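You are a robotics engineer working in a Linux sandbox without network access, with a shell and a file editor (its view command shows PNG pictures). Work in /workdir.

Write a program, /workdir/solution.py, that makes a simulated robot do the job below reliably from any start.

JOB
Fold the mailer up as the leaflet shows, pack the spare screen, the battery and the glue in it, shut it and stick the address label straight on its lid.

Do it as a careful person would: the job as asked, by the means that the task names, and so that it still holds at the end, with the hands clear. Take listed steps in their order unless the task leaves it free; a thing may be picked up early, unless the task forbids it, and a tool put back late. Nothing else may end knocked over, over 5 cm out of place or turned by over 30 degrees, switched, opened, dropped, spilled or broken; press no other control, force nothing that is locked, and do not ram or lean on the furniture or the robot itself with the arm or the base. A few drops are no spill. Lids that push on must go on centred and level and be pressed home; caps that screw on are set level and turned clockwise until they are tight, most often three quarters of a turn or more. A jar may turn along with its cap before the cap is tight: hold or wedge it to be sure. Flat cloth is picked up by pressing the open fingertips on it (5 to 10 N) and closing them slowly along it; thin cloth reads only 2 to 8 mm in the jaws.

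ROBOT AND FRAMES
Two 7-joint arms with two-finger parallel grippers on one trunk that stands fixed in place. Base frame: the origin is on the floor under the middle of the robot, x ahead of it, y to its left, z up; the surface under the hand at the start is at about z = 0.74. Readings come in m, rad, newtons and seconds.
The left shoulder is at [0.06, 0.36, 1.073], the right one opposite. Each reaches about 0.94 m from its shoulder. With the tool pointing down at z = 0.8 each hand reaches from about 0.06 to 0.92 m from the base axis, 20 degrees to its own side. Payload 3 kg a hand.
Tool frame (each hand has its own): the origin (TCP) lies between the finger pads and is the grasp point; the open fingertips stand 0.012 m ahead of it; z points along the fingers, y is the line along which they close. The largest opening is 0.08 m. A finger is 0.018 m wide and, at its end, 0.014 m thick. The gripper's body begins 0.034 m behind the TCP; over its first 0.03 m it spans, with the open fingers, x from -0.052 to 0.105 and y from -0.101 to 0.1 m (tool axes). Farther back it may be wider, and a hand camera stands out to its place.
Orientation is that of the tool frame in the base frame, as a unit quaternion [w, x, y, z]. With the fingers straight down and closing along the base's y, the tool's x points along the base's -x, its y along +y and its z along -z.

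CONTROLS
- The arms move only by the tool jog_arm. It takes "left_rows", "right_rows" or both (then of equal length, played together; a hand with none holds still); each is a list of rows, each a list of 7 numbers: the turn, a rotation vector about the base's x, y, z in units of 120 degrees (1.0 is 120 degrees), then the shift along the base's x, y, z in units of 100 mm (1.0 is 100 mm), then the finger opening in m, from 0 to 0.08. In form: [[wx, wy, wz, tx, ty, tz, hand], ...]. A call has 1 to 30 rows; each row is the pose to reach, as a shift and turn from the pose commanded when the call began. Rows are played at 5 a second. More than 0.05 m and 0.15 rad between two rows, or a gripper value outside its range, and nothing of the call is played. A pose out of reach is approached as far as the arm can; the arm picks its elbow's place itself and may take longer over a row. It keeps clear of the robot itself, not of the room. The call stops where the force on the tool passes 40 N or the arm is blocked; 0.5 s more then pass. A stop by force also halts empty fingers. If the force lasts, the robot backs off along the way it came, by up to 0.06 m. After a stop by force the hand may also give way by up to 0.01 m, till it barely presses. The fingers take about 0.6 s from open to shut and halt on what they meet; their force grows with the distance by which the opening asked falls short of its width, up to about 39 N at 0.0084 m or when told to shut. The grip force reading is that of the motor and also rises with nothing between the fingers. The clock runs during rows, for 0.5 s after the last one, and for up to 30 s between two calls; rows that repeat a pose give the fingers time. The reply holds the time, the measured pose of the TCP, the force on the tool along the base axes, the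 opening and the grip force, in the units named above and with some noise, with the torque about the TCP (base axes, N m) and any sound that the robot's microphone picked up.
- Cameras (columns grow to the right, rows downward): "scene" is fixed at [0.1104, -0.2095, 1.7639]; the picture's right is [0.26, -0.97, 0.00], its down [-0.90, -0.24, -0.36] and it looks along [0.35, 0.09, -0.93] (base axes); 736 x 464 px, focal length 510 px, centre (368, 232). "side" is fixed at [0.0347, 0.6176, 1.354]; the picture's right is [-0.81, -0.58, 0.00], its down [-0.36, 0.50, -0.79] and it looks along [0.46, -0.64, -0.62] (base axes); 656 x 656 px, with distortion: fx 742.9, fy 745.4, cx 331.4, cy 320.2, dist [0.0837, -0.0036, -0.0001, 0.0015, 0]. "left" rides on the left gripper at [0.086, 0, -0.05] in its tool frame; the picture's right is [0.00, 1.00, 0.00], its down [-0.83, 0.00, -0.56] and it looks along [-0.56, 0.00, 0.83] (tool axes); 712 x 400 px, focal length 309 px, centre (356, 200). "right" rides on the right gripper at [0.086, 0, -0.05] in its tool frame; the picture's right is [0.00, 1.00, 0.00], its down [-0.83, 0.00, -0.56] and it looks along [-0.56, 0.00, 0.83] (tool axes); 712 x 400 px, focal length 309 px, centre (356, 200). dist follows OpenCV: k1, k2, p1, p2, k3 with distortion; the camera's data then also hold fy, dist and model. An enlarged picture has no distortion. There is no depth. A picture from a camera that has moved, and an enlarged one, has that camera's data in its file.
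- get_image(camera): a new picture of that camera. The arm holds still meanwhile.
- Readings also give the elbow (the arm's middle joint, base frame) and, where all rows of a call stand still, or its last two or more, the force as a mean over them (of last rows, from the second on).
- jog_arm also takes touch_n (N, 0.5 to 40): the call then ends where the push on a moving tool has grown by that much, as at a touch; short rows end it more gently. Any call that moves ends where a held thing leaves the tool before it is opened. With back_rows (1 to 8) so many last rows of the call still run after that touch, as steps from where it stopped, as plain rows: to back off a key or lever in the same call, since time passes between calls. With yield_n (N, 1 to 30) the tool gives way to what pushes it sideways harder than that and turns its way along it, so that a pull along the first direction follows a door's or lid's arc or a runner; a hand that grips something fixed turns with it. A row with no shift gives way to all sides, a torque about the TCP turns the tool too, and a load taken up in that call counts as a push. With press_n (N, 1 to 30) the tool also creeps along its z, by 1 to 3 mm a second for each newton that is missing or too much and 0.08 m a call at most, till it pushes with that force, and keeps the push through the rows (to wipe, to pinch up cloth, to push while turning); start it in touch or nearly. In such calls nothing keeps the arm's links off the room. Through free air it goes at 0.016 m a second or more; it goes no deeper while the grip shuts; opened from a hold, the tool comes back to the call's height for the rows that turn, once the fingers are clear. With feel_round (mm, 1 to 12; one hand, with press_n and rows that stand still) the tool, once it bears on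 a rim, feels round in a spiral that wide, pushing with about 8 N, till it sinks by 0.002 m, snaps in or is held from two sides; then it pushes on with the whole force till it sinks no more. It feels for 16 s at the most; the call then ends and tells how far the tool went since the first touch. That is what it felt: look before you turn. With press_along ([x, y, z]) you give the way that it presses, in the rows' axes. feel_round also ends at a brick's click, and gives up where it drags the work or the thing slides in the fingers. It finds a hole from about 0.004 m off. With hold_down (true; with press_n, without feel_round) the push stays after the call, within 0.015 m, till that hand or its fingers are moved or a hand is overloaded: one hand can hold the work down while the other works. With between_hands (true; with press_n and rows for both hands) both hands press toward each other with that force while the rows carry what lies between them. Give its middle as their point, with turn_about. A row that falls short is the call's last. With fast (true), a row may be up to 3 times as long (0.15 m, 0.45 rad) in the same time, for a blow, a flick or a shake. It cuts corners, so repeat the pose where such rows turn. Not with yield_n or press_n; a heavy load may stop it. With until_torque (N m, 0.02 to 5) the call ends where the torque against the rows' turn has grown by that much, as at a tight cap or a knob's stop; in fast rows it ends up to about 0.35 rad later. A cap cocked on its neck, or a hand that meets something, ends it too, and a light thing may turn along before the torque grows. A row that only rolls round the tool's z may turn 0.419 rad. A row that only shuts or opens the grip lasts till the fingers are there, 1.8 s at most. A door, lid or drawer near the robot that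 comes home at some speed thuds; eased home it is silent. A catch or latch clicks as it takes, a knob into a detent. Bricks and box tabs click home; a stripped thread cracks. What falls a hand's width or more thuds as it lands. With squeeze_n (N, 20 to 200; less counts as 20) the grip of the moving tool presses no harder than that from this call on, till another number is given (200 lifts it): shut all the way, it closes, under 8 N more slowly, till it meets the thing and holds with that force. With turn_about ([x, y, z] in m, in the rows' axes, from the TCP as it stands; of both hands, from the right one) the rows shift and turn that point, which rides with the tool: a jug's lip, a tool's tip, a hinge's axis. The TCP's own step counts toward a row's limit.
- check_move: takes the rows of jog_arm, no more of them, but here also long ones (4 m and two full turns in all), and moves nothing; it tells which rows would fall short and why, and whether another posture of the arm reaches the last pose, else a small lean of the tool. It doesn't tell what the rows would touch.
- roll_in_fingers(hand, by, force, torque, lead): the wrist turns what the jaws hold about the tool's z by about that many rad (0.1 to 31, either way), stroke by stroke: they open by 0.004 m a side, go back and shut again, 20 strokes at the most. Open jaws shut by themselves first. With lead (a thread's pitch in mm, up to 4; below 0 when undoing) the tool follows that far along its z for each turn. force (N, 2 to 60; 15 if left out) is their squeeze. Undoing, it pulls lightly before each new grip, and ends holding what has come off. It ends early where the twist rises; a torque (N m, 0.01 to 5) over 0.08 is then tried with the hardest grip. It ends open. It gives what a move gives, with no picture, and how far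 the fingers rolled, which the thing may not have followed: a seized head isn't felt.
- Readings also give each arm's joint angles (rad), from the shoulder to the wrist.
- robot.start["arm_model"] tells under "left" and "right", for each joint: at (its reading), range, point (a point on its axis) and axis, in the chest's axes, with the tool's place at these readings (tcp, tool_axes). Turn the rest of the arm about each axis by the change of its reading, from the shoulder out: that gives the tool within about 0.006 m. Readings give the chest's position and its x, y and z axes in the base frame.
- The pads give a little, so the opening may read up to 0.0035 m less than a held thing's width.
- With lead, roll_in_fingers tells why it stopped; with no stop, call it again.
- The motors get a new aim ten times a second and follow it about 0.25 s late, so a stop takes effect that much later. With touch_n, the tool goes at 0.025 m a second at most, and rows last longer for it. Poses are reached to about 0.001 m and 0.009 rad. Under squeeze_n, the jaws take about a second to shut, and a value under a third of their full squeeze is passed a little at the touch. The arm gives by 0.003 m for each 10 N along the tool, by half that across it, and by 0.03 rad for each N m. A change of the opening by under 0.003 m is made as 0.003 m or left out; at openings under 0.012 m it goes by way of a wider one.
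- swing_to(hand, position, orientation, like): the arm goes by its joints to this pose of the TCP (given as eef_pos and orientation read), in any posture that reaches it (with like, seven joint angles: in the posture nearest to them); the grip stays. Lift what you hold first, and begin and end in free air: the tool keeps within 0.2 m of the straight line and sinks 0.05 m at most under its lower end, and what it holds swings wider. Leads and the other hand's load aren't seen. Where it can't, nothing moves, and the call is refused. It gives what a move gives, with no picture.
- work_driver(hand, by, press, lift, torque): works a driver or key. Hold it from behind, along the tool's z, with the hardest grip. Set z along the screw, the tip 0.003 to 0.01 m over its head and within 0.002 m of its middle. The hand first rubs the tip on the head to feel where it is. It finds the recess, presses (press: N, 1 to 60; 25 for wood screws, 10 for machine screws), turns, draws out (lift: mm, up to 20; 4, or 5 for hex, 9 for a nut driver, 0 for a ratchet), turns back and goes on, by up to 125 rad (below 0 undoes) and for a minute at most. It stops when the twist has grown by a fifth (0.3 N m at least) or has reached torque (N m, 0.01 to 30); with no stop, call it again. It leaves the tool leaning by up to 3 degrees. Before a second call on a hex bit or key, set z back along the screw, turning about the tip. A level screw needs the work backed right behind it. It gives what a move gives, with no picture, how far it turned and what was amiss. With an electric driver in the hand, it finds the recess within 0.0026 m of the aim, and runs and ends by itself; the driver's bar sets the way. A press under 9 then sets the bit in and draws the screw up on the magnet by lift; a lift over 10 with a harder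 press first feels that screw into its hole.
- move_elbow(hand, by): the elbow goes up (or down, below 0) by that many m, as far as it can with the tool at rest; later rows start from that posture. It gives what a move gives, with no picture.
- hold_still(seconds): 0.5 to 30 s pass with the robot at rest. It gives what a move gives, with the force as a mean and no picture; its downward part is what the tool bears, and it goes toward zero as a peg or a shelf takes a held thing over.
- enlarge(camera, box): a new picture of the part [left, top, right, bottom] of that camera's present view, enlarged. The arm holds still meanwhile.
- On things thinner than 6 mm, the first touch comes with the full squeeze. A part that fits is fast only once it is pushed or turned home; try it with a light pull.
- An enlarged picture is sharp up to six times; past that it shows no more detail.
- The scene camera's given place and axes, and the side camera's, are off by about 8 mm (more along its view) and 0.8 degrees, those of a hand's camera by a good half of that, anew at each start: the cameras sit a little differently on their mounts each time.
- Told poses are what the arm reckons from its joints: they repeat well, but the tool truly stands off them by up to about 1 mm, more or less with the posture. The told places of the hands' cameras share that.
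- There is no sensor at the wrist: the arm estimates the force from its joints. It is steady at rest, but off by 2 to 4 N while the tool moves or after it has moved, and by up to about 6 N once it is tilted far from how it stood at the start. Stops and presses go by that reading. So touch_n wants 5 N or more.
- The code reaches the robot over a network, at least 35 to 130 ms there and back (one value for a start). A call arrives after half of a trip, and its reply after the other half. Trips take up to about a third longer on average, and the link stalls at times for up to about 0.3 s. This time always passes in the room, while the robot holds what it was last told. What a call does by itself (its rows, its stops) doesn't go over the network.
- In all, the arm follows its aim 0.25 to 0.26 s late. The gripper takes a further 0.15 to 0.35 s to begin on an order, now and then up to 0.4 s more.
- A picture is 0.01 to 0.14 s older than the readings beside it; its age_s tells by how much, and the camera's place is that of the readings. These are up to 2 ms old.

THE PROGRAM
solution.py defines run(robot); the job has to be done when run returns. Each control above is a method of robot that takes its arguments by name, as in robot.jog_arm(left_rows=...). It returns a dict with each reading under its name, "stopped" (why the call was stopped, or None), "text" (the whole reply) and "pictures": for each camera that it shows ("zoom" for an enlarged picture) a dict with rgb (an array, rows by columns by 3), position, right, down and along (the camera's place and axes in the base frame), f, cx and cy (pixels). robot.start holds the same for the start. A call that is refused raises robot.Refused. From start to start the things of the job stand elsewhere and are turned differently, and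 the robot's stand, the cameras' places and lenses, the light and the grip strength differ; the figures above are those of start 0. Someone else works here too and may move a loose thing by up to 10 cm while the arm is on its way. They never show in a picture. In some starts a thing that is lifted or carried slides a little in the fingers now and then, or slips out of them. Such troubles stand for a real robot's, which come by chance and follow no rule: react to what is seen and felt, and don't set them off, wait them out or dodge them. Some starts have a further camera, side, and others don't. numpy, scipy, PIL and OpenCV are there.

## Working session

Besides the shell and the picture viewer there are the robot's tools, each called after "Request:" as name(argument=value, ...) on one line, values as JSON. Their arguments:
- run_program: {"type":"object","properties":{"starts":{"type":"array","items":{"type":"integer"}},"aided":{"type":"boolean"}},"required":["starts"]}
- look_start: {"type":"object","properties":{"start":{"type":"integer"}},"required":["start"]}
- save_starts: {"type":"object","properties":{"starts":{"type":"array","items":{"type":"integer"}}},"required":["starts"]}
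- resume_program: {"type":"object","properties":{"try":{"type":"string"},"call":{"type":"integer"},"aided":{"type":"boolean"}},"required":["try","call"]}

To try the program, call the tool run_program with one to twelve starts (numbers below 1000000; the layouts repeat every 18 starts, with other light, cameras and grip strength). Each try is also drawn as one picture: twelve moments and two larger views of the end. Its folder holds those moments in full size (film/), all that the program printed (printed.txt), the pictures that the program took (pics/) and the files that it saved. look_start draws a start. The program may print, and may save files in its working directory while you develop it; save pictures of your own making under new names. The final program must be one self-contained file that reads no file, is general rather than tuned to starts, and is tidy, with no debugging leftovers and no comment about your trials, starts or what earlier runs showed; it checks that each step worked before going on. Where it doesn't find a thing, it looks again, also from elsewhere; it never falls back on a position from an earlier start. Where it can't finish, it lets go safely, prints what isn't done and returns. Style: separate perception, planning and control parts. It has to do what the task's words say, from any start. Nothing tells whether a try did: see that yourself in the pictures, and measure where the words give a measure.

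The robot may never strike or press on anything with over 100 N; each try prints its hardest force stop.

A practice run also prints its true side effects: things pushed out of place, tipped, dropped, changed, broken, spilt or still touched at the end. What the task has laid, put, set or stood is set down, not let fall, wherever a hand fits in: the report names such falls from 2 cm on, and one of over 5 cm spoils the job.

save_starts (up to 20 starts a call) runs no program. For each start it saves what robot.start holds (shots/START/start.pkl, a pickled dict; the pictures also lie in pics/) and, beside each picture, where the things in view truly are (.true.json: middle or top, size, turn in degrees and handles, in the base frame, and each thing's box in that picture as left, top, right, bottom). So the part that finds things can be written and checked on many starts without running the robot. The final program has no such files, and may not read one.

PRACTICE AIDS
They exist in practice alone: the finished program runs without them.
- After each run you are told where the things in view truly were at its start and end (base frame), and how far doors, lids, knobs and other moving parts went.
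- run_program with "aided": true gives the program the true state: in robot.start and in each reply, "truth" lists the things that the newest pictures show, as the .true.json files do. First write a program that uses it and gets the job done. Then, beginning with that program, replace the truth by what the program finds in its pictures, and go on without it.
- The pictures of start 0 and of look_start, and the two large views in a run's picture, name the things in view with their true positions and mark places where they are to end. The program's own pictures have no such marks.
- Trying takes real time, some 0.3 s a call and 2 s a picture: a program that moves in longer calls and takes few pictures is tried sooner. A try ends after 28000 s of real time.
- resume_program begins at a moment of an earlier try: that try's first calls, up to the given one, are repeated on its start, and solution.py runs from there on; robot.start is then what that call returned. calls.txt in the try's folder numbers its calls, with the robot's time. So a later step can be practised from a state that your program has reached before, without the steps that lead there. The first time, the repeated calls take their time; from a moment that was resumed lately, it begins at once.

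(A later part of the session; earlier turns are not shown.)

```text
truly, parts that move: mailer right wall top turns from 90 (shut) to 0 (open) degrees: -0 at the start, -1 to 92.5 on the way, 90.3 at the end; mailer right back ear turns from 90 (shut) to 0 (open) degrees: 0 at the start, -40.4 to 144.8 on the way, 89.4 at the end; mailer right inner wall turns from 90 (shut) to 0 (open) degrees: -0 at the start, -0 to 140 on the way, 89 at the end; mailer right outer wall turns from 90 (shut) to 0 (open) degrees: -0 at the start, -0.1 to 90.4 on the way, 89.6 at the end; mailer right lid wing turns from 90 (shut) to 0 (open) degrees: 0 at the start, 0 to 154.2 on the way, 90.9 at the end; mailer left inner wall turns from 90 (shut) to 0 (open) degrees: -0 at the start, -0 to 140.8 on the way, 89.4 at the end; mailer right front ear turns from 90 (shut) to 0 (open) degrees: -0 at the start, -44.3 to 155.5 on the way, 89.4 at the end; mailer left wall top turns from 90 (shut) to 0 (open) degrees: -0 at the start, -0.5 to 92.9 on the way, 90 at the end
The mailer is folded, packed, shut and labelled.

start 107: the program ran to its end; ended at 1361 s after 649 calls; force stops 0; side effects: none; picture: runs/223_start107/film.png
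truly, at the start (base frame, m): mailer middle [0.612, -0.018, 0.741], turned 143.0 degrees; spare screen middle [0.541, 0.242, 0.748], turned -32.0 degrees; mailer inside top [0.61, -0.022, 0.743], turned 143.0 degrees; battery middle [0.493, 0.343, 0.748], turned -179.0 degrees; glue middle [0.694, 0.16, 0.749], turned 12.0 degrees; address label middle [0.722, -0.404, 0.815], turned -76.0 degrees; mailer tuck flap middle [0.469, -0.208, 0.741], turned to -0.0 degrees (shut 90.0, open 0.0); mailer lid middle [0.515, -0.147, 0.741], turned to -0.0 degrees (shut 90.0, open 0.0); mailer left lid wing middle [0.596, -0.207, 0.741], turned to 0.0 degrees (shut 90.0, open 0.0); mailer right lid wing middle [0.435, -0.086, 0.741], turned to 0.0 degrees (shut 90.0, open 0.0); mailer back wall middle [0.563, -0.083, 0.741], turned to -0.0 degrees (shut 90.0, open 0.0); mailer left back ear middle [0.649, -0.146, 0.741], turned to 0.0 degrees (shut 90.0, open 0.0); mailer right back ear middle [0.479, -0.018, 0.741], turned to 0.0 degrees (shut 90.0, open 0.0); mailer left outer wall middle [0.709, -0.091, 0.741], turned to -0.0 degrees (shut 90.0, open 0.0); mailer right outer wall middle [0.516, 0.055, 0.741], turned to -0.0 degrees (shut 90.0, open 0.0); mailer left wall top middle [0.737, -0.113, 0.741], turned to -0.0 degrees (shut 90.0, open 0.0)
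truly, at the end (base frame, m): mailer middle [0.491, 0.015, 0.741], turned -90.0 degrees; spare screen middle [0.492, 0.017, 0.751], turned -90.0 degrees; mailer inside top [0.495, 0.015, 0.743], turned -90.0 degrees; battery middle [0.493, 0.014, 0.767], turned 90.0 degrees; glue middle [0.492, 0.015, 0.784], turned -90.0 degrees; address label middle [0.49, 0.017, 0.806], turned -91.0 degrees; mailer left wall top middle [0.491, 0.1, 0.807], turned to 90.3 degrees (shut 90.0, open 0.0); mailer right wall top middle [0.491, -0.071, 0.806], turned to 90.5 degrees (shut 90.0, open 0.0); mailer left outer wall middle [0.491, 0.103, 0.774], turned to 89.6 degrees (shut 90.0, open 0.0); mailer left lid wing middle [0.493, 0.092, 0.781], turned to 89.1 degrees (shut 90.0, open 0.0); mailer left front ear middle [0.464, 0.1, 0.773], turned to 89.4 degrees (shut 90.0, open 0.0); mailer left inner wall middle [0.491, 0.096, 0.775], turned to 89.1 degrees (shut 90.0, open 0.0); mailer left back ear middle [0.518, 0.1, 0.772], turned to 89.4 degrees (shut 90.0, open 0.0); mailer right outer wall middle [0.491, -0.074, 0.774], turned to 89.6 degrees (shut 90.0, open 0.0); mailer right front ear middle [0.463, -0.07, 0.773], turned to 89.4 degrees (shut 90.0, open 0.0); mailer right lid wing middle [0.493, -0.062, 0.781], turned to 90.9 degrees (shut 90.0, open 0.0)
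truly, parts that move: mailer tuck flap turns from 90 (shut) to 0 (open) degrees: -0 at the start, -0.1 to 112.4 on the way, 88.1 at the end; mailer lid turns from 90 (shut) to 0 (open) degrees: -0 at the start, -104.5 to 91.5 on the way, 91.5 at the end; mailer left lid wing turns from 90 (shut) to 0 (open) degrees: 0 at the start, 0 to 151.7 on the way, 89.1 at the end; mailer right lid wing turns from 90 (shut) to 0 (open) degrees: 0 at the start, 0 to 154.6 on the way, 90.9 at the end; mailer back wall turns from 90 (shut) to 0 (open) degrees: -0 at the start, -0 to 150.2 on the way, 91.2 at the end; mailer left back ear turns from 90 (shut) to 0 (open) degrees: 0 at the start, -36.6 to 149.8 on the way, 89.4 at the end; mailer right back ear turns from 90 (shut) to 0 (open) degrees: 0 at the start, -36.6 to 143.3 on the way, 89.4 at the end; mailer left outer wall turns from 90 (shut) to 0 (open) degrees: -0 at the start, -0.3 to 90.5 on the way, 89.6 at the end
The mailer is folded, packed, shut and labelled.

start 108: the program ran to its end; ended at 505 s after 247 calls; force stops 0; side effects: none; picture: runs/223_start108/film.png
truly, at the start (base frame, m): mailer middle [0.383, -0.259, 0.741], turned -79.0 degrees; spare screen middle [0.617, 0.084, 0.748], turned 152.0 degrees; mailer inside top [0.387, -0.258, 0.743], turned -79.0 degrees; battery middle [0.368, 0.312, 0.748], turned -76.0 degrees; glue middle [0.512, 0.228, 0.749], turned -170.0 degrees; address label middle [0.559, -0.475, 0.815], turned -72.0 degrees; mailer right back ear middle [0.482, -0.348, 0.741], turned to 0.0 degrees (shut 90.0, open 0.0); mailer right lid wing middle [0.56, -0.327, 0.741], turned to 0.0 degrees (shut 90.0, open 0.0); mailer back wall middle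 [0.463, -0.243, 0.741], turned to -0.0 degrees (shut 90.0, open 0.0); mailer lid middle [0.542, -0.228, 0.741], turned to -0.0 degrees (shut 90.0, open 0.0); mailer right outer wall middle [0.406, -0.378, 0.741], turned to -0.0 degrees (shut 90.0, open 0.0); label feeder middle [0.598, -0.463, 0.777], turned -72.0 degrees; mailer right wall top middle [0.413, -0.413, 0.741], turned to -0.0 degrees (shut 90.0, open 0.0); mailer right inner wall middle [0.419, -0.447, 0.741], turned to -0.0 degrees (shut 90.0, open 0.0); mailer tuck flap middle [0.616, -0.214, 0.741], turned to -0.0 degrees (shut 90.0, open 0.0); mailer right front ear middle [0.325, -0.378, 0.741], turned to -0.0 degrees (shut 90.0, open 0.0)
truly, at the end (base frame, m): mailer middle [0.383, -0.259, 0.741], turned -79.0 degrees; spare screen middle [0.684, 0.299, 0.748], turned 180.0 degrees; mailer inside top [0.387, -0.258, 0.743], turned -79.0 degrees; battery middle [0.443, 0.459, 0.748], turned 0.0 degrees; glue middle [0.624, 0.439, 0.749], turned -180.0 degrees; address label middle [0.559, -0.475, 0.815], turned -72.0 degrees; mailer back wall middle [0.463, -0.243, 0.741], turned to -0.0 degrees (shut 90.0, open 0.0); mailer right back ear middle [0.482, -0.348, 0.741], turned to 0.0 degrees (shut 90.0, open 0.0); mailer lid middle [0.542, -0.228, 0.741], turned to -0.0 degrees (shut 90.0, open 0.0); mailer right outer wall middle [0.406, -0.378, 0.741], turned to -0.0 degrees (shut 90.0, open 0.0); mailer right lid wing middle [0.56, -0.327, 0.741], turned to 0.0 degrees (shut 90.0, open 0.0); mailer left back ear middle [0.441, -0.139, 0.741], turned to 0.0 degrees (shut 90.0, open 0.0); mailer front wall middle [0.303, -0.274, 0.741], turned to 0.0 degrees (shut 90.0, open 0.0); mailer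 right wall top middle [0.413, -0.413, 0.741], turned to -0.0 degrees (shut 90.0, open 0.0); mailer left outer wall middle [0.36, -0.14, 0.741], turned to -0.0 degrees (shut 90.0, open 0.0); mailer left lid wing middle [0.522, -0.13, 0.741], turned to 0.0 degrees (shut 90.0, open 0.0)
truly, parts that move: mailer right back ear turns from 90 (shut) to 0 (open) degrees: 0 at the start, 0 to 0 on the way, 0 at the end; mailer right lid wing turns from 90 (shut) to 0 (open) degrees: 0 at the start, 0 to 0 on the way, 0 at the end; mailer back wall turns from 90 (shut) to 0 (open) degrees: -0 at the start, -0 to -0 on the way, -0 at the end; mailer lid turns from 90 (shut) to 0 (open) degrees: -0 at the start, -0 to -0 on the way, -0 at the end; mailer right outer wall turns from 90 (shut) to 0 (open) degrees: -0 at the start, -0 to -0 on the way, -0 at the end; mailer right wall top turns from 90 (shut) to 0 (open) degrees: -0 at the start, -0 to -0 on the way, -0 at the end; mailer right inner wall turns from 90 (shut) to 0 (open) degrees: -0 at the start, -0 to -0 on the way, -0 at the end; mailer tuck flap turns from 90 (shut) to 0 (open) degrees: -0 at the start, -0 to -0 on the way, -0 at the end
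Drawing back, as a move was cut short: out of reach
Drawing back, as a move was cut short: out of reach
Drawing back, as a move was cut short: out of reach
Drawing back, as a move was cut short: out of reach
Drawing back, as a move was cut short: out of reach
Drawing back, as a move was cut short: out of reach
Drawing back, as a move was cut short: out of reach
Drawing back, as a move was cut short: out of reach
Drawing back, as a move was cut short: out of reach
Drawing back, as a move was cut short: out of reach
Drawing back, as a move was cut short: out of reach
Drawing back, as a move was cut short: out of reach
Giving up, as the mailer could not be brought to its place
Not done: crease the front wall, crease the tuck flap, stand the back wall up, stand the front wall up, turn the left back ear in, turn the left front ear in, turn the right back ear in, turn the right front ear in, lock the side walls, fold the tuck flap, fold the left wing, fold the right wing, pack the spare screen, pack the battery, pack the glue, shut the lid, put the label on the lid, press the label on

start 109: the program ran to its end; ended at 1389 s after 669 calls; force stops 0; side effects: none; picture: runs/223_start109/film.png
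truly, at the start (base frame, m): mailer middle [0.484, -0.069, 0.741], turned -106.0 degrees; spare screen middle [0.687, 0.115, 0.748], turned 41.0 degrees; mailer inside top [0.488, -0.07, 0.743], turned -106.0 degrees; battery middle [0.476, 0.242, 0.748], turned 47.0 degrees; glue middle [0.771, 0.228, 0.749], turned 178.0 degrees; address label middle [0.508, -0.504, 0.815], turned -70.0 degrees; mailer left inner wall middle [0.538, 0.115, 0.741], turned to -0.0 degrees (shut 90.0, open 0.0); mailer left wall top middle [0.528, 0.081, 0.741], turned to -0.0 degrees (shut 90.0, open 0.0); mailer left outer wall middle [0.518, 0.047, 0.741], turned to -0.0 degrees (shut 90.0, open 0.0); mailer left back ear middle [0.591, 0.01, 0.741], turned to 0.0 degrees (shut 90.0, open 0.0); mailer left front ear middle [0.437, 0.056, 0.741], turned to -0.0 degrees (shut 90.0, open 0.0); mailer left lid wing middle [0.667, -0.018, 0.741], turned to 0.0 degrees (shut 90.0, open 0.0); mailer right lid wing middle [0.61, -0.211, 0.741], turned to 0.0 degrees (shut 90.0, open 0.0); label feeder middle [0.546, -0.49, 0.777], turned -70.0 degrees; mailer right back ear middle [0.531, -0.194, 0.741], turned to 0.0 degrees (shut 90.0, open 0.0); mailer right inner wall middle [0.43, -0.253, 0.741], turned to -0.0 degrees (shut 90.0, open 0.0)
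truly, at the end (base frame, m): mailer middle [0.492, 0.016, 0.741], turned -91.0 degrees; spare screen middle [0.493, 0.021, 0.751], turned 90.0 degrees; mailer inside top [0.496, 0.016, 0.743], turned -91.0 degrees; battery middle [0.494, 0.018, 0.767], turned 89.0 degrees; glue middle [0.494, 0.016, 0.784], turned 89.0 degrees; address label middle [0.491, 0.017, 0.806], turned -91.0 degrees; mailer left wall top middle [0.493, 0.102, 0.807], turned to 89.9 degrees (shut 90.0, open 0.0); mailer right wall top middle [0.491, -0.069, 0.807], turned to 89.7 degrees (shut 90.0, open 0.0); mailer left outer wall middle [0.493, 0.105, 0.774], turned to 89.6 degrees (shut 90.0, open 0.0); mailer left lid wing middle [0.495, 0.094, 0.781], turned to 89.1 degrees (shut 90.0, open 0.0); mailer left front ear middle [0.465, 0.102, 0.773], turned to 89.4 degrees (shut 90.0, open 0.0); mailer left inner wall middle [0.493, 0.098, 0.775], turned to 89.4 degrees (shut 90.0, open 0.0); mailer left back ear middle [0.52, 0.101, 0.772], turned to 89.4 degrees (shut 90.0, open 0.0); mailer right outer wall middle [0.491, -0.072, 0.774], turned to 89.6 degrees (shut 90.0, open 0.0); mailer right front ear middle [0.463, -0.068, 0.773], turned to 89.4 degrees (shut 90.0, open 0.0); mailer right lid wing middle [0.493, -0.06, 0.781], turned to 91.8 degrees (shut 90.0, open 0.0)
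truly, parts that move: mailer left inner wall turns from 90 (shut) to 0 (open) degrees: -0 at the start, -0 to 140 on the way, 89.4 at the end; mailer left wall top turns from 90 (shut) to 0 (open) degrees: -0 at the start, -0.5 to 93.3 on the way, 89.9 at the end; mailer left outer wall turns from 90 (shut) to 0 (open) degrees: -0 at the start, -0.1 to 90.5 on the way, 89.6 at the end; mailer left back ear turns from 90 (shut) to 0 (open) degrees: 0 at the start, -42.2 to 152 on the way, 89.4 at the end; mailer left front ear turns from 90 (shut) to 0 (open) degrees: -0 at the start, -57 to 152.9 on the way, 89.4 at the end; mailer left lid wing turns from 90 (shut) to 0 (open) degrees: 0 at the start, 0 to 151.3 on the way, 89.1 at the end; mailer right lid wing turns from 90 (shut) to 0 (open) degrees: 0 at the start, 0 to 154 on the way, 91.8 at the end; mailer right back ear turns from 90 (shut) to 0 (open) degrees: 0 at the start, -42.2 to 144.5 on the way, 89.4 at the end
The mailer is folded, packed, shut and labelled.
```

```bash
cd /workdir; python3 exp/brief2.py | cut -c1-330
```

```text
== 223_start100 AGAIN carry_by_corners@173; #669 ['right hand out of reach, approached as far as the arm can: row 10 (row 10: joint 5  | 3 laid [ 0. -1.] 0.8 | The mailer is folded, packed, shut and labelled.
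== 223_start101  | 2 laid [-2.  1.] 0.2 | The mailer is folded, packed, shut and labelled.
== 223_start102  | 2 laid [-1.  2.] -0.5 | The mailer is folded, packed, shut and labelled.
== 223_start103 [STOP527 row 7 (left): passed its limit at 40 N ]; withdraw#527; AGAIN shut_lid@539 | 2 laid [-0. -1.] 0.5 | The mailer is folded, packed, shut and labelled.
== 223_start104  | 2 laid [-3.  2.] -0.9 | The mailer is folded, packed, shut and labelled.
== 223_start105 {#106 look 631,55,-1 s0.96 err 2,-4,-1  |F3}; {#138 look 629,46,-1 s0.96 err 1,-4,-0 F=17(17) T=17(16) |F20}; {#155 look 631,54,-1 s0.96 err 1,-4,-1  |F4}; AGAIN carry_by_tuck@210; {#246 look 490,59,-91 s0.93 err 1,-3,-1 B=81 Lfe=-40(-70) Lbe=97(91) |F22}; [STOP249 row 17 (left): passed its limit at 50 N]; withdr
== 223_start106 #63 glue moved 68 | 2 laid [-2.  1.] -0.5 | The mailer is folded, packed, shut and labelled.
== 223_start107  | 2 laid [-3. -1.] -1.5 | The mailer is folded, packed, shut and labelled.
== 223_start108 #79 ['right hand out of reach, approached as far as the arm can: row 3 (row 3: joint 4 at ; withdraw#79; #81 ['right hand out of reach, approached as far as the arm can: row 3 (row 3: joint 4 at ; #93 ['right hand out of reach, approached as far as the arm can: row 3 (row 3: joint 4 at ; withdraw#93; #107 ['right
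== 223_start109  | 3 laid [-1. -1.] -0.7 | The mailer is folded, packed, shut and labelled.
== 223_start98 #530 glue moved 74 | 3 laid [-2. -0.] -0.9 | The mailer is folded, packed, shut and labelled.
== 223_start99 withdraw#527; AGAIN pack battery@539; withdraw#554; AGAIN pack battery@566; #571 battery moved 36; withdraw#581; AGAIN pack battery@593; #598 battery moved 48 | 2 laid [-1.  2.] -0.7 | The mailer is folded, packed, shut and labelled.
```

```bash
cd /workdir && wc -l src/*.py && cat src/d1_layout.py
```

```text
  115 src/a_geometry.py
  118 src/b_model.py
  363 src/c_perception.py
  166 src/d1_layout.py
  291 src/d2_poses.py
  125 src/e_rig.py
  720 src/f_job.py
 1898 total


# ======================================================================================================
# Planning: where to work
# ======================================================================================================

SHOULDERS = {'left': vec(60, 360, 333), 'right': vec(60, -360, 333)}
OUTWARD = {'left': EY, 'right': -EY}
HAND_OUTLINE = np.array([(x, y * side, 0) for side in (1, -1)
                         for x, y in ((18, 103), (-18, 103), (28, 60), (-28, 60), (65, 22), (105, 22), (-55, 22))])


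def area(*rectangles):
    return {str(bounds): Part(rectangle(*bounds), 0) for bounds in rectangles}


# The front and back walls are raised with the blank lying crosswise, so that each hand has one end of it on its
# own side; the rest is done with the front wall toward the robot. These areas hold the blank and the hands.
CROSSWISE_AREA = area((-230, 230, -55, 55), (-135, 135, -240, 270), (-100, 105, 270, 400))
SQUARE_AREA = area((-360, 360, -45, 30), (-290, 290, -110, 110), (-220, 220, 0, 190), (-130, 130, 0, 250))


def wrist(hand, pose):
    """The wrist as seen from the shoulder."""
    return pose.tip - 219 * pose.axes[:, 2] - SHOULDERS[hand]


def reach_margin(hand, pose):
    """How far the wrist is from being too near the shoulder or too far from it."""
    span = norm(wrist(hand, pose))
    return min(span - 315, 775 - span)


def kept_from_shoulder(hand, pose, span):
    """The pose, moved outward on the level if that is needed to keep the wrist so far from the shoulder."""
    x, y, z = wrist(hand, pose)
    lack = np.sqrt(max(0, span ** 2 - z ** 2)) - np.hypot(x, y)
    return pose.moved(max(0, lack) * unit((x, y, 0)))


def hand_room(table, pose):
    return table.room(pose.tip + HAND_OUTLINE @ pose.axes.T)


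def work_places(table):
    """The two places of the mailer, as the areas that the work takes up there."""
    def best(parts, yaw, footing, wish, wrists):
        def cost(place):
            room = table.room(outline + (*place, 0))
            span = min(norm(turned.frame.point(point) + (*place, 0) - SHOULDERS[hand]) for hand, point in wrists.items())
            return (8 * max(0, 20 - room) + 30 * max(0, 3 - room) + 10 * max(0, 295 - span) + norm(np.subtract(place, wish))
                    + 20 * max(0, -table.support(turned.frame.point([footing]) + (*place, 0))))

        turned = Thing(parts, dict(x=0, y=0, yaw=yaw))
        outline = turned.outline()
        x, y = min(itertools.product(range(390, 680, 10), range(-120, 220, 10)), key=cost)
        return turned.but(dict(x=x, y=y))

    return (best(CROSSWISE_AREA, 0, (-218, 0, 0), (470, -30), {'left': (0, 320, 220), 'right': (0, -200, 220)}),
            best(SQUARE_AREA, -90, (0, -75, 0), (470, 20), {hand: (200 * SIGN[hand], -150, 205) for hand in HANDS}))


def offset_from(mailer, place):
    """How far the mailer is from a place; a degree counts as 3 mm."""
    return max(norm(mailer.frame.origin - place.frame.origin), 3 * abs(wrap(mailer['yaw'] - place['yaw'])))


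def plan_route(mailer, place, table):
    """Frames that lead to a place: a shift to where there is room to turn, the turn and another shift."""
    start, goal = mailer.frame, place.frame
    outline = start.local(mailer.outline())[::2]
    change = wrap(goal.yaw - start.yaw)

    def route(via, change):
        stops = [vec(*start.origin[:2], start.yaw), vec(*via, start.yaw), vec(*via, start.yaw + change),
                 vec(*goal.origin[:2], start.yaw + change)]
        return [start] + [Frame(*values) for a, b in zip(stops, stops[1:])
                          for values in np.linspace(a, b, int(norm((b - a) * (1, 1, 3)) / 15) + 2)[1:]]

    def cost(frames):
        crowding = sum(max(0, 20 - table.room(frame.point(outline))) for frame in frames)
        overhang = sum(max(0, 60 - table.support(frame.point([(0, 30, 0)]))) for frame in frames)
        return crowding + overhang + 3 * len(frames)

    vias = [start.origin[:2]] + [goal.origin[:2] + (x, y) for x in range(-120, 91, 30) for y in range(-90, 151, 30)]
    return min((route(via, change) for via in vias), key=cost)


# The flat blank is carried between two closed hands, each with its fingertips in an inside corner of the outline.
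CORNER_PAIRS = [((130 * s, 50.5), (-130 * s, -50.5)) for s in (1, -1)] + [((73 * s, 208.5), (-130 * s, -50.5)) for s in (1, -1)]
SHOVES = [((130, 50.5), -EX), ((-130, 50.5), EX), ((0, -113), EY), ((0, 267.5), -EY)]
CAMERA_SIDES = (EX, EY, -EX, -EY)


def corner_pose(frame, corner, camera, z=1.7, gap=0.7):
    half = vec(9, 13.3) if camera[0] else vec(13.3, 9)
    return frame.pose((*(corner + np.sign(corner) * (half + gap)), z), EZ, camera, 0)


def corner_margins(hand, corner, camera, route, table):
    """How amply a hand can keep its fingertips in a corner, at each frame of a route. Lack of room counts tenfold."""
    def margin(pose):
        room = hand_room(table, pose) - 11
        return min(reach_margin(hand, pose), room, 10 * room, table.support([pose.tip]) - 15,
                   (pose.axes[:, 0] @ OUTWARD[hand] - cos(100)) * 200)

    return np.array([margin(corner_pose(frame, corner, camera)) for frame in route])


def plan_corner_grip(route, table):
    """The corner and the camera's side for each hand that last for the longest part of the route, and that part."""
    options = []
    for pair in CORNER_PAIRS + [pair[::-1] for pair in CORNER_PAIRS]:
        apart = np.array([(frame.axes[1, :2] @ unit(np.subtract(*pair)) - cos(52)) * 200 for frame in route])
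        if apart[0] < -10:
            continue
        choices = [[(corner, camera, corner_margins(hand, corner, camera, route, table)) for camera in CAMERA_SIDES]
                   for hand, corner in zip(HANDS, pair)]
        for left, right in itertools.product(*choices):
            margins = np.minimum.accumulate(np.min([apart, left[2], right[2]], axis=0))
            options.append((margins, {'left': left[:2], 'right': right[:2]}))
    for slack in (0, 10):
        margins, grip = max(options, key=lambda option: ((option[0] > -slack).sum(), np.minimum(option[0], 40).mean()))
        count = (margins > -slack).sum()
        if count >= min(5, len(route)):
            return grip, route[:count]
    return None


def plan_shove(mailer, place, table):
    """Where two hands find no room, one pushes the blank straight on toward its middle, to where they do."""
    start, options = mailer.frame, []
    outline = start.local(mailer.outline())
    for (corner, way), length, hand, camera in itertools.product(SHOVES, (40, 60, 90), HANDS, CAMERA_SIDES):
        route = [Frame(*start.point(way * ahead)[:2], start.yaw) for ahead in range(0, length + 1, 10)]
        margin = min(corner_margins(hand, corner, camera, route, table).min(), table.support([route[-1].origin]) - 50,
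                     (table.room(route[-1].point(outline)) - 5) / 3, start.point((*corner, 0)) @ OUTWARD[hand] + 50)
        if margin > -10:
            options.append((norm(route[-1].origin - place.frame.origin) - 3 * min(margin, 20), {hand: (corner, camera)}, route))
    for _, grip, route in sorted(options, key=lambda option: option[0]):
        if plan_corner_grip(plan_route(mailer.at(route[-1]), place, table), table):
            return grip, route
    raise Trouble('there is no way to get hold of the blank')


def footprint(item, fingers_too=False):
    """Points all over the ground under an item, and with that the ground that the fingers need to take it."""
    length, width = item.parts['body'].corners.max(axis=0) + (0, 28 * fingers_too)
    return item.frame.point(list(itertools.product(np.linspace(-length, length, 9), np.linspace(-width, width, 7), [0])))


def plan_parking(item, offset, others, busy, table):
    """A place for an item that is clear of the busy areas, and where a hand fits over its middle and `offset` beside that."""
    chart, neighbours = table.distance_from(busy), table.distance_from(others)

    def cost(place):
        ground, way = footprint(place), np.sign(place['yaw'] - 45)
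        poses = [place.frame.pose((way * along, 0, 80), EZ, EX * way, 0) for along in (0, offset)]
        margins = (table.read(chart, ground) - 20, table.support(ground) - 12, min(hand_room(table, pose) for pose in poses) - 25,
                   min(reach_margin('left', pose) for pose in poses) - 20, table.read(neighbours, footprint(place, True)) - 10,
                   table.read(neighbours, ground) - 35)
        return (-20 * np.minimum(margins, 0).sum() - np.minimum(margins, 30).sum()
                + norm(place.frame.origin - item.frame.origin) / 20)

    return min((item.but(dict(x=x, y=y, yaw=yaw)) for x in range(300, 821, 20) for y in range(200, 661, 20)
                for yaw in (0, 90)), key=cost)
```

```bash
cd /workdir && cat src/f_job.py | head -450
```

```text
# ======================================================================================================
# Control: the job
# ======================================================================================================

CREASE_TIME = 15
HOVER = 150
TRIES = 6

# place is where the mailer has to be for the step; done judges by the last look; needs are steps that every try rests on.
Step = namedtuple('Step', 'name place done action needs', defaults=[()])


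class Job:
    def __init__(self, robot):
        self.rig = Rig(robot)
        self.cameras = {hand: Camera() for hand in HANDS}
        self.mailer = self.label = self.table = self.crosswise = self.square = None
        self.items, self.views, self.unsure, self.busy = {}, [], [], []
        self.lid_home = self.label_pressed = False

    # ---- Looking

    def view(self, hand):
        return View(self.rig.picture(hand), self.cameras[hand], self.rig.measured(hand))

    def travel(self, **poses):
        """Brings the hands straight up, then to the poses."""
        rig = self.rig
        rig.move(**{hand: [rig.aim[hand].moved(EZ * max(0, min(pose.tip[2], 260) - rig.aim[hand].tip[2])), pose]
                    for hand, pose in poses.items()})

    def go_home(self, *hands):
        """The arms' postures drift as they work, so every step begins from the same one."""
        rig = self.rig
        with contextlib.suppress(Trouble):
            self.travel(**{hand: rig.aim[hand].moved(EZ * max(0, 280 - rig.aim[hand].tip[2])).opened(80) for hand in hands})
        astray = [hand for hand in hands if not rig.swing(hand, home_pose(hand), HOME_POSTURE)]
        for hand in astray[::-1] + astray:
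            rig.push(hand, home_pose(hand))
            rig.swing(hand, home_pose(hand), HOME_POSTURE)

    def look_from(self, poses):
        self.travel(**poses)
        return [self.view(hand) for hand in poses]

    def look(self):
        """Finds the mailer again, with the angles of the creases that have been worked since the last look."""
        self.go_home(*HANDS)
        for shift in ((0, 0, 0), (-50, 0, 60), (50, 0, 60)):
            self.views = []
            for ahead in (-110, 110):
                poses = {hand: look_pose(hand, self.mailer, ahead * SIGN[hand]).moved(vec(*shift)) for hand in HANDS}
                self.views += self.look_from(poses)
            mailer = (track(self.mailer, self.views, self.unsure)
                      or track(self.mailer, self.views, surprises(self.mailer) + self.unsure))
            if mailer is not None:
                self.mailer, self.unsure = mailer, []
                self.travel(**{hand: home_pose(hand) for hand in HANDS})
                return
        raise Trouble('the mailer is not to be seen')

    def expect(self, name, angle, low, high):
        """Notes how a crease should stand after the step at hand, and the span in which it is to be looked for."""
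        self.expect_one_of([{name: angle}] + [{name: other} for other in range(low, high + 1, 5)])

    def expect_one_of(self, options):
        self.mailer = self.mailer.but(options[0])
        self.unsure.append(options)

    def survey(self):
        """Finds everything, and learns from the blank how the cameras sit on the hands."""
        views = []
        for shift in (0, 80, -60):
            views += self.look_from({hand: survey_pose(hand, shift) for hand in HANDS})
            blank = find_blank(views)
            if blank is None:
                continue
            views += self.look_from({hand: look_pose(hand, blank) for hand in HANDS})
            self.mailer, share = refine(blank, views, dict(x=20, y=20, yaw=5), cameras=list(self.cameras.values()))
            left_views = [view for view in views if view.camera is self.cameras['left']]
            self.items = {name: find_item(name, left_views) for name in ITEM_SIZES}
            self.label = find_label(views)
            if share > 0.6 and None not in (self.label, *self.items.values()):
                self.table = Table(views, [self.mailer, *self.items.values()], Thing(FEEDER, self.label))
                self.crosswise, self.square = work_places(self.table)
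                return
        raise Trouble('not all of the things are to be seen')

    # ---- Making room

    def make_room(self):
        """Sets aside the items that lie where the blank or the hands will go."""
        self.busy = [self.crosswise, self.square]
        for start, place in ((self.mailer, self.crosswise), (self.mailer.but(self.crosswise), self.square)):
            shape = start if place is self.crosswise else Thing(area((-230, 230, -70, 110)), start)
            self.busy += map(shape.at, plan_route(shape, place, self.table))
        chart = self.table.distance_from(self.busy)
        for _ in range(8):
            in_the_way = [name for name, item in self.items.items() if self.table.read(chart, item.outline()) < 12]
            if not in_the_way:
                return
            self.attempt(self.set_aside, max(in_the_way, key=lambda name: (bool(self.grasp(name, [0])), self.items[name]['y'])))
            self.find_items()
        raise Trouble('the items could not be moved out of the way')

    def set_aside(self, name):
        place = plan_parking(self.items[name], STOWAGE[name].offset, self.others(name), self.busy, self.table)
        with self.holding(name, ANY_OFFSET) as grasp:
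            self.set_down(name, place, plan_grasp(place, [grasp.offset], self.others(name), self.table, [grasp.pitch]) or grasp)

    # ---- Handling the items

    def others(self, name):
        return [item for other, item in self.items.items() if other != name]

    def grasp(self, name, offsets):
        return plan_grasp(self.items[name], offsets, self.others(name), self.table)

    def update(self, name, seen):
        """Notes where an item is seen. Returns how far it has moved."""
        item = self.items[name]
        self.items[name] = seen.but({'yaw': item['yaw'] + wrap(seen['yaw'] - item['yaw'], 180)})
        return offset_from(self.items[name], item)

    def find_items(self):
        """Finds the items again, near where they were. Only when three views have not shown that, anywhere."""
        self.go_home(*HANDS)
        missing, views = set(self.items), []
        for shift in (0, 80, -60):
            views += self.look_from({'left': survey_pose('left', shift)})
            for name in sorted(missing):
                seen = find_item(name, views, self.table, self.items[name])
                if seen is None and len(views) == 3:
                    seen = find_item(name, views, self.table)
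                if seen is not None:
                    self.update(name, seen)
                    missing.remove(name)
            if not missing:
                return
        raise Trouble(f'the {missing.pop()} is not to be seen')

    def lies_within(self, name, distance):
        """Looks from where the hand is whether an item still lies about where it did."""
        seen = find_item(name, [self.view('left')], self.table, self.items[name], least=0.4)
        return seen is not None and self.update(name, seen) < distance

    def holds(self, name):
        return -6 < self.rig.measured('left').opening - ITEM_SIZES[name][1] < 3

    def drag_clear(self, name, offset):
        rig = self.rig
        press, shift = plan_drag(self.items[name], offset, self.others(name), self.mailer, self.table)
        rig.go('left', press.moved(HOVER * EZ))
        if rig.feel('left', press.moved(8 * EZ)) < 3:
            rig.push('left', press, press, press.moved(shift), step=3)
            self.items[name] = self.items[name].moved(rig.aim['left'].tip - press.tip)
            rig.go('left', rig.aim['left'].moved(20 * EZ))

    def close_on(self, name, grasp):
        """Comes down on an item in stages, looking at each, for someone may move it meanwhile. Returns whether it is held."""
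        rig, opening = self.rig, min(80, ITEM_SIZES[name][1] + 24)
        for lift, distance in ((HOVER, 30), (70, 15)):
            if rig.push('left', grasp.pose(self.items[name], lift, 80)) > 3 or not self.lies_within(name, distance):
                return False
        if rig.feel('left', *[grasp.pose(self.items[name], lift, opening) for lift in (22, 0)]) > 3:
            return False
        rig.set_jaws('left', 0, squeeze_n=20)
        if not self.holds(name):
            rig.set_jaws('left', opening)
            return False
        return True

    def take(self, name, offsets):
        """Takes hold of an item, after drawing it out from where the hand does not fit. Returns the grasp."""
        for least_room in (-10, -10, -10, 10, 10, -10):
            grasp = self.grasp(name, offsets)
            self.go_home('left')
            if grasp is None or hand_room(self.table, grasp.pose(self.items[name], 0, 0)) < least_room:
                self.drag_clear(name, offsets[0])
            elif self.close_on(name, grasp):
                return grasp
            self.find_items()
        raise Trouble(f'the {name} could not be picked up')

    @contextlib.contextmanager
    def holding(self, name, offsets):
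        """Picks an item up. If something goes wrong while it is still in the hand, it is put back."""
        grasp = self.take(name, offsets)
        place = self.items[name]
        try:
            self.carry(name, grasp.pose(place, 28, 0))
            yield grasp
        except Trouble:
            if self.holds(name) and self.rig.aim['left'].opening < ITEM_SIZES[name][1]:
                height = max(115, self.rig.aim['left'].tip[2])
                self.carry(name, *[pose.moved(EZ * (height - pose.tip[2])).opened(0)
                                   for pose in (self.rig.aim['left'], grasp.pose(place, 0, 0))])
                self.set_down(name, place, grasp)
            raise

    def carry(self, name, *poses):
        try:
            self.rig.go('left', *poses, carrying=True)
            if not self.holds(name):
                raise Trouble(f'the {name} has slipped')
        finally:
            self.items[name] = self.items[name].but(dict(zip('xy', self.rig.aim['left'].tip)))

    def set_down(self, name, place, grasp):
        self.carry(name, grasp.pose(place, 28, 0))
        self.rig.feel('left', grasp.pose(place, 0.5, 0), carrying=True)
        self.items[name] = place
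        self.let_go(ITEM_SIZES[name][1] + 12)
        self.rig.go('left', grasp.pose(place, HOVER, 80))

    def let_go(self, opening):
        self.rig.set_jaws('left', opening)
        self.rig.wait(0.5)
        self.rig.go('left', self.rig.aim['left'].moved(30 * EZ))

    # ---- Moving the mailer

    def bring_to(self, place):
        """Leaves the mailer where it is if that is near enough; else brings it well within that."""
        slack = 25 if all(map(self.locked, HANDS)) else np.clip(self.table.room(place.outline()), 12, 25)
        for tolerance in [slack] + [12] * 6 + [25] * 5:
            if offset_from(self.mailer, place) < tolerance:
                return
            self.attempt(self.carry_by_tuck if self.mailer['back'] > 50 else self.carry_by_corners, place)
            self.look()
        raise Trouble('the mailer could not be brought to its place')

    def carry_by_corners(self, place):
        grip, route = (plan_corner_grip(plan_route(self.mailer, place, self.table), self.table)
                       or plan_shove(self.mailer, place, self.table))

        def move(frame, *levels, **options):
            self.rig.move(**{hand: [corner_pose(frame, *grip[hand], z, gap) for z, gap in levels] for hand in grip}, **options)

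        move(route[0], (120, 8))
        move(route[0], (12, 8), touch_n=12)
        move(route[0], (4, 7), (1.8, 5), (1.8, 0.7), step=3)
        for frame in route[1:]:
            move(frame, (1.8, 0.7), step=16, touch_n=14)
            self.mailer = self.mailer.at(frame)
        move(route[-1], (2, 4), (20, 6), (100, 6))

    def carry_by_tuck(self, place):
        rig, hand = self.rig, 'left' if self.mailer['y'] > 220 else 'right'
        route = plan_route(self.mailer, place, self.table)
        plans = [Side(self.mailer.at(frame), hand) for frame in route]
        rig.go(OTHER[hand], home_pose(OTHER[hand]).moved(-150 * OUTWARD[hand]))
        rig.go(hand, plans[0].tuck_grip(60, 80), plans[0].tuck_grip(60))
        rig.go(hand, plans[0].tuck_grip(0), squeeze_n=200)
        rig.go(hand, *[plan.tuck_grip(0) for plan in plans], step=16)
        self.mailer = self.mailer.at(route[-1])
        rig.go(hand, plans[-1].tuck_grip(60))
        rig.go(hand, plans[-1].tuck_grip(60, 80))

    # ---- Front and back walls

    def crease_front(self):
        """Lifts the front wall off the table by friction, pushing on its edge against the other hand."""
        rig, plan = self.rig, EndWalls(self.mailer)
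        rig.move(left=[plan.back_stop(276, 130), plan.back_stop(276, 5)],
                 right=[plan.front(-125, 130, 20), plan.front(-123, 8)])
        rig.move(left=[plan.back_stop(275, 0.3), plan.back_stop(265, 0.3)], right=[plan.front(-120, 0)], step=2)
        rig.go('right', plan.front(-101, -0.3), step=3)
        self.expect('front', 15, 0, 60)
        rig.go('right', *[plan.front_lift(angle, 12 - angle / 14) for angle in range(4, 49, 4)])
        rig.go('right', *[plan.front_lift(*at) for at in ((45, 2), (33, -3), (20, -6))], plan.front(-125, 20, 10), step=20)
        rig.move(left=[plan.back_stop(275, 40)], right=[plan.front(-128, 60, 10)])

    def crease_tuck(self):
        rig, plan = self.rig, EndWalls(self.mailer)
        rig.move(left=[plan.back(285, 130, 15), plan.back(278, 8)],
                 right=[plan.front_stop(-125, 130), plan.front_stop(-119, 6)])
        rig.go('right', plan.front_stop(-111, 4), step=3)
        rig.go('left', plan.back(274, 0.5), plan.back(264, 0), plan.back(251, -2), step=3)
        self.expect('tuck', 15, 0, 60)
        self.expect('front', self.mailer['front'], 0, 60)
        rig.go('left', *[plan.tuck_lift(angle, 16.5 - angle / 9) for angle in range(4, 49, 4)])
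        rig.go('left', *[plan.tuck_lift(*at) for at in ((45, 2), (33, -3), (20, -6))], plan.back(280, 20, 10), step=20)
        rig.move(left=[plan.back(280, 60, 10)], right=[plan.front_stop(-125, 40)])

    def press_wall_down(self, hand, wall, pose_at):
        """Card springs back by two fifths, so a wall that is to stand upright is pressed nearly flat."""
        self.expect(wall, 90, 0, 90)
        self.expect_one_of([{f'{side} {wall} ear': -angle for side in HANDS} for angle in (20, 40, 0)])
        for angle, seconds in ((148, 3), (155, CREASE_TIME)):
            self.rig.go(hand, pose_at(angle), step=2)
            self.rig.wait(seconds)

    def fold_back(self):
        """Swings the back wall over with the lid as the lever, then slides down the lid to press on the wall."""
        rig, plan = self.rig, EndWalls(self.mailer)
        start = self.mailer['back'] - 2
        outside = plan.frame.shift(plan.back_fold(start), 0, 15, 0)
        rig.move(left=[outside.moved(100 * EZ), outside.moved(12 * EZ)], right=[plan.hold(150), plan.hold(8)])
        rig.move(left=[outside], right=[plan.hold(-5)], step=3)
        self.expect('lid', 3, -10, 20)
        rig.go('left', *map(plan.back_fold, np.linspace(start, 118, 22)))
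        rig.go('left', *[plan.back_press(128, radius) for radius in (150, 100, 55)], step=15)
        self.press_wall_down('left', 'back', plan.back_press)
        rig.go('left', *[plan.back_press(*at) for at in ((145,), (120,), (118, 100), (116, 150))],
               *map(plan.back_fold, (110, 95, 80)), step=20)
        rig.move(left=[plan.frame.shift(plan.back_fold(80), 0, 60, 40)], right=[plan.hold(60)])

    def fold_front(self):
        rig, plan = self.rig, EndWalls(self.mailer)
        start = min(self.mailer['front'], 85) - 3
        outside = plan.frame.shift(plan.front_fold(start), 0, -12, 0)
        rig.move(left=[plan.hold(260), plan.hold(8)], right=[outside.moved(100 * EZ), outside.moved(12 * EZ)])
        rig.move(left=[plan.hold(-5)], right=[outside], step=3)
        rig.go('right', *map(plan.front_fold, np.linspace(start, 135, 22)))
        self.press_wall_down('right', 'front', plan.front_fold)
        rig.go('right', *map(plan.front_fold, range(155, 70, -10)))
        rig.move(left=[plan.hold(60)], right=[rig.aim['right'].moved(60 * EZ)])

    # ---- Ears

    def hold_down(self, hand):
        plan = Side(self.mailer, hand)
        self.rig.go(hand, plan.hold_flat(110), plan.hold_flat(8))
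        self.rig.go(hand, plan.hold_flat(-4), step=3)

    def fold_front_ear(self, hand):
        rig, plan = self.rig, Side(self.mailer, hand)
        self.hold_down(OTHER[hand])
        start = min(self.mailer[hand + ' front ear'], 20) - 20
        rig.go(hand, plan.shift(plan.front_ear(start), 0, -20, 90), plan.front_ear(start))
        self.expect(hand + ' front ear', 87, -40, 95)
        self.expect('front', 80, 70, 90)
        rig.go(hand, *map(plan.front_ear, np.linspace(start, 152, 20)), step=12)
        rig.wait(CREASE_TIME)
        rig.go(hand, *map(plan.front_ear, range(135, 59, -15)), plan.shift(plan.front_ear(60), 40, 0, 40), step=20)

    def fold_back_ear(self, hand):
        """The wing leaves little room, so the ear is first bent half way and then swept in from the front."""
        rig, plan = self.rig, Side(self.mailer, hand)
        self.hold_down(OTHER[hand])
        start = min(self.mailer[hand + ' back ear'], 10) - 10
        behind = plan.back_ear(start)
        rig.go(hand, plan.shift(behind, 70, 0, 130), plan.shift(behind, 55, 0, 45), plan.shift(behind, 30, 3, 3), behind)
        self.expect(hand + ' back ear', 86, -40, 95)
        self.expect(hand + ' front ear', -29, -40, 95)
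        self.expect('back', 80, 70, 90)
        rig.go(hand, *map(plan.back_ear, np.linspace(start, 64, 12)), step=12)
        rig.wait(12)
        sweep = [plan.back_ear_sweep(*point) for point in plan.BACK_EAR_SWEEP]
        rig.go(hand, *map(plan.back_ear, (50, 35, 20)), plan.shift(plan.back_ear(20), 40, 0, 20), step=20)
        rig.go(hand, plan.back_ear_sweep(175, 45, 45), sweep[0])
        rig.go(hand, *sweep[1:], step=12)
        rig.wait(CREASE_TIME)
        rig.go(hand, *sweep[-2:1:-1], plan.back_ear_sweep(150, 20, 60), plan.back_ear_sweep(190, 10, 120), step=20)

    def straighten_front(self):
        """A crease has some play, and folding the ears leaves the wall at the low end of it."""
        rig, plan = self.rig, EndWalls(self.mailer)
        outside = plan.front_fold(self.mailer['front'] - 15)
        self.hold_down('left')
        rig.go('right', outside.moved(100 * EZ), outside)
        self.expect('front', 89, 70, 95)
        rig.go('right', plan.front_fold(85), plan.front_fold(95), plan.front_fold(95), plan.front_fold(85), outside, step=4)

    def straighten_back(self):
        """Nudges the tuck flap with the pad of one finger or the other."""
        rig, plan, start = self.rig, Side(self.mailer, 'left'), self.mailer['back']
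        self.hold_down('right')
        rig.go('left', plan.tuck_grip(40, 70, 38), plan.tuck_grip(40, 0, 38))
        self.expect_back_wall()
        there = plan.tuck_grip(40, 0, 38, back=89)
        rig.go('left', plan.shift(there, 0, -18.5 * np.sign(89 - start), 0), step=3)
        rig.wait(1)
        rig.go('left', there, plan.tuck_grip(40, 70, 38, back=89), step=12)

    def expect_back_wall(self):
        self.expect_one_of([{'back': back, 'lid': lid} for back in (89, *range(55, 96, 5)) for lid in (3, -4, 10)])

    def back_upright(self):
        """Leaning out, it would bring its ears in the way of the rims; leaning in, the wings in the way of the linings."""
        return self.mailer['back'] > 86 and self.mailer.frame.local(self.mailer.spot('lid', 0, 138, CARD))[1] > 44.5

    # ---- Side walls

    def both(self, poses, **options):
        """Moves both hands alike, each on its own side."""
        self.rig.move(**{hand: poses(Side(self.mailer, hand)) for hand in HANDS}, **options)

    def crease_linings(self):
        """Lifts both linings off the table by friction, between the two hands."""
        self.both(lambda plan: [plan.at_end(240, 120), plan.at_end(238, 8)])
        self.both(lambda plan: [plan.at_end(232, 1.5), plan.at_end(226, 0.6), plan.lining_lift(0, 4)], step=2)
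        for hand in HANDS:
            self.expect(hand + ' lining', 27, 0, 50)
            self.expect(hand + ' wall', 0, 0, 15)
        for stage in range(0, 60, 10):
            self.both(lambda plan: [plan.lining_lift(angle, 4 + angle / 30) for angle in range(stage + 2, stage + 11, 2)])
        self.rig.wait(5)
        self.both(lambda plan: [plan.lining_lift(45, 2), plan.lining_lift(35, -1), plan.lining_lift(20, -5),
                                plan.at_end(245, 30, 10, 22)], step=20)

    def linings_clear(self):
        """Whether a finger can get under the end of either lining."""
        return all(self.mailer.spot(hand + ' lining', 222 * SIGN[hand], 0, 0)[2] > 20 or self.locked(hand) for hand in HANDS)

    def raise_sides(self, hands):
        """Gets under the linings, curls them over and stands the walls up."""
        plans = {hand: Side(self.mailer, hand) for hand in hands}
        approach, lift = {}, {}
        for hand, plan in plans.items():
            flat = self.mailer[hand + ' wall'] < 25
            way = plan.SCOOP_FROM_TABLE if flat else ((190, 75, 42, 0),)
            above = [(236, 130, 4, 0), (236, 45, 4, 0)] if flat else [(205, 130, 25, 0)]
            approach[hand] = [plan.scoop(*at) for at in (*above, way[0])]
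            lift[hand] = [plan.scoop(*at) for at in way + plan.SCOOP_OVER] + [plan.claw(*at) for at in plan.WALL_UP]
        self.rig.move(**approach)
        for hand in hands:
            self.expect_one_of([side_angles(hand, *angles) for angles in SIDE_STATES])
        self.rig.move(**lift, step=12)

    def press_rim(self, hand, opening):
        """Follows the rim down with about 25 N, while the jaws guide the lining without clamping it."""
        rig, plan = self.rig, Side(self.mailer, hand)
        rig.push(hand, plan.pinch(25, opening))
        for _ in range(3):
            rig.push(hand, plan.pinch(max(12, rig.measured(hand).tip[2] - 10), opening), step=2.5)
        rig.push(hand, plan.pinch(25, opening))

    def press_lining_home(self, hand):
        """Rolls the lining down. Then by turns presses on the rim and pinches the lining to the wall, till its tab clicks in."""
        rig, plan = self.rig, Side(self.mailer, hand)
        way, clicks = [plan.claw(*at) for at in (plan.WALL_UP[-1], *plan.LINING_DOWN)] + [plan.pinch(40, 24)], rig.clicks
        rig.go(hand, *way, step=8)
        rig.push(hand, plan.pinch(31, 6), plan.pinch(28, 6), step=8)
        if rig.measured(hand).opening < 7:
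            raise Trouble(f'the {hand} wall has not come up')
        rig.push(hand, plan.pinch(28, 9))
        for opening in (9, 8, 7.5) * 3:
            self.press_rim(hand, opening)
            if rig.clicks > clicks:
                break
            rig.push(hand, plan.pinch(25, 4))
        self.press_rim(hand, 11)
        rig.push(hand, plan.pinch(25, 24))
        rig.go(hand, *way[::-1], step=8)

    def locked(self, hand):
```

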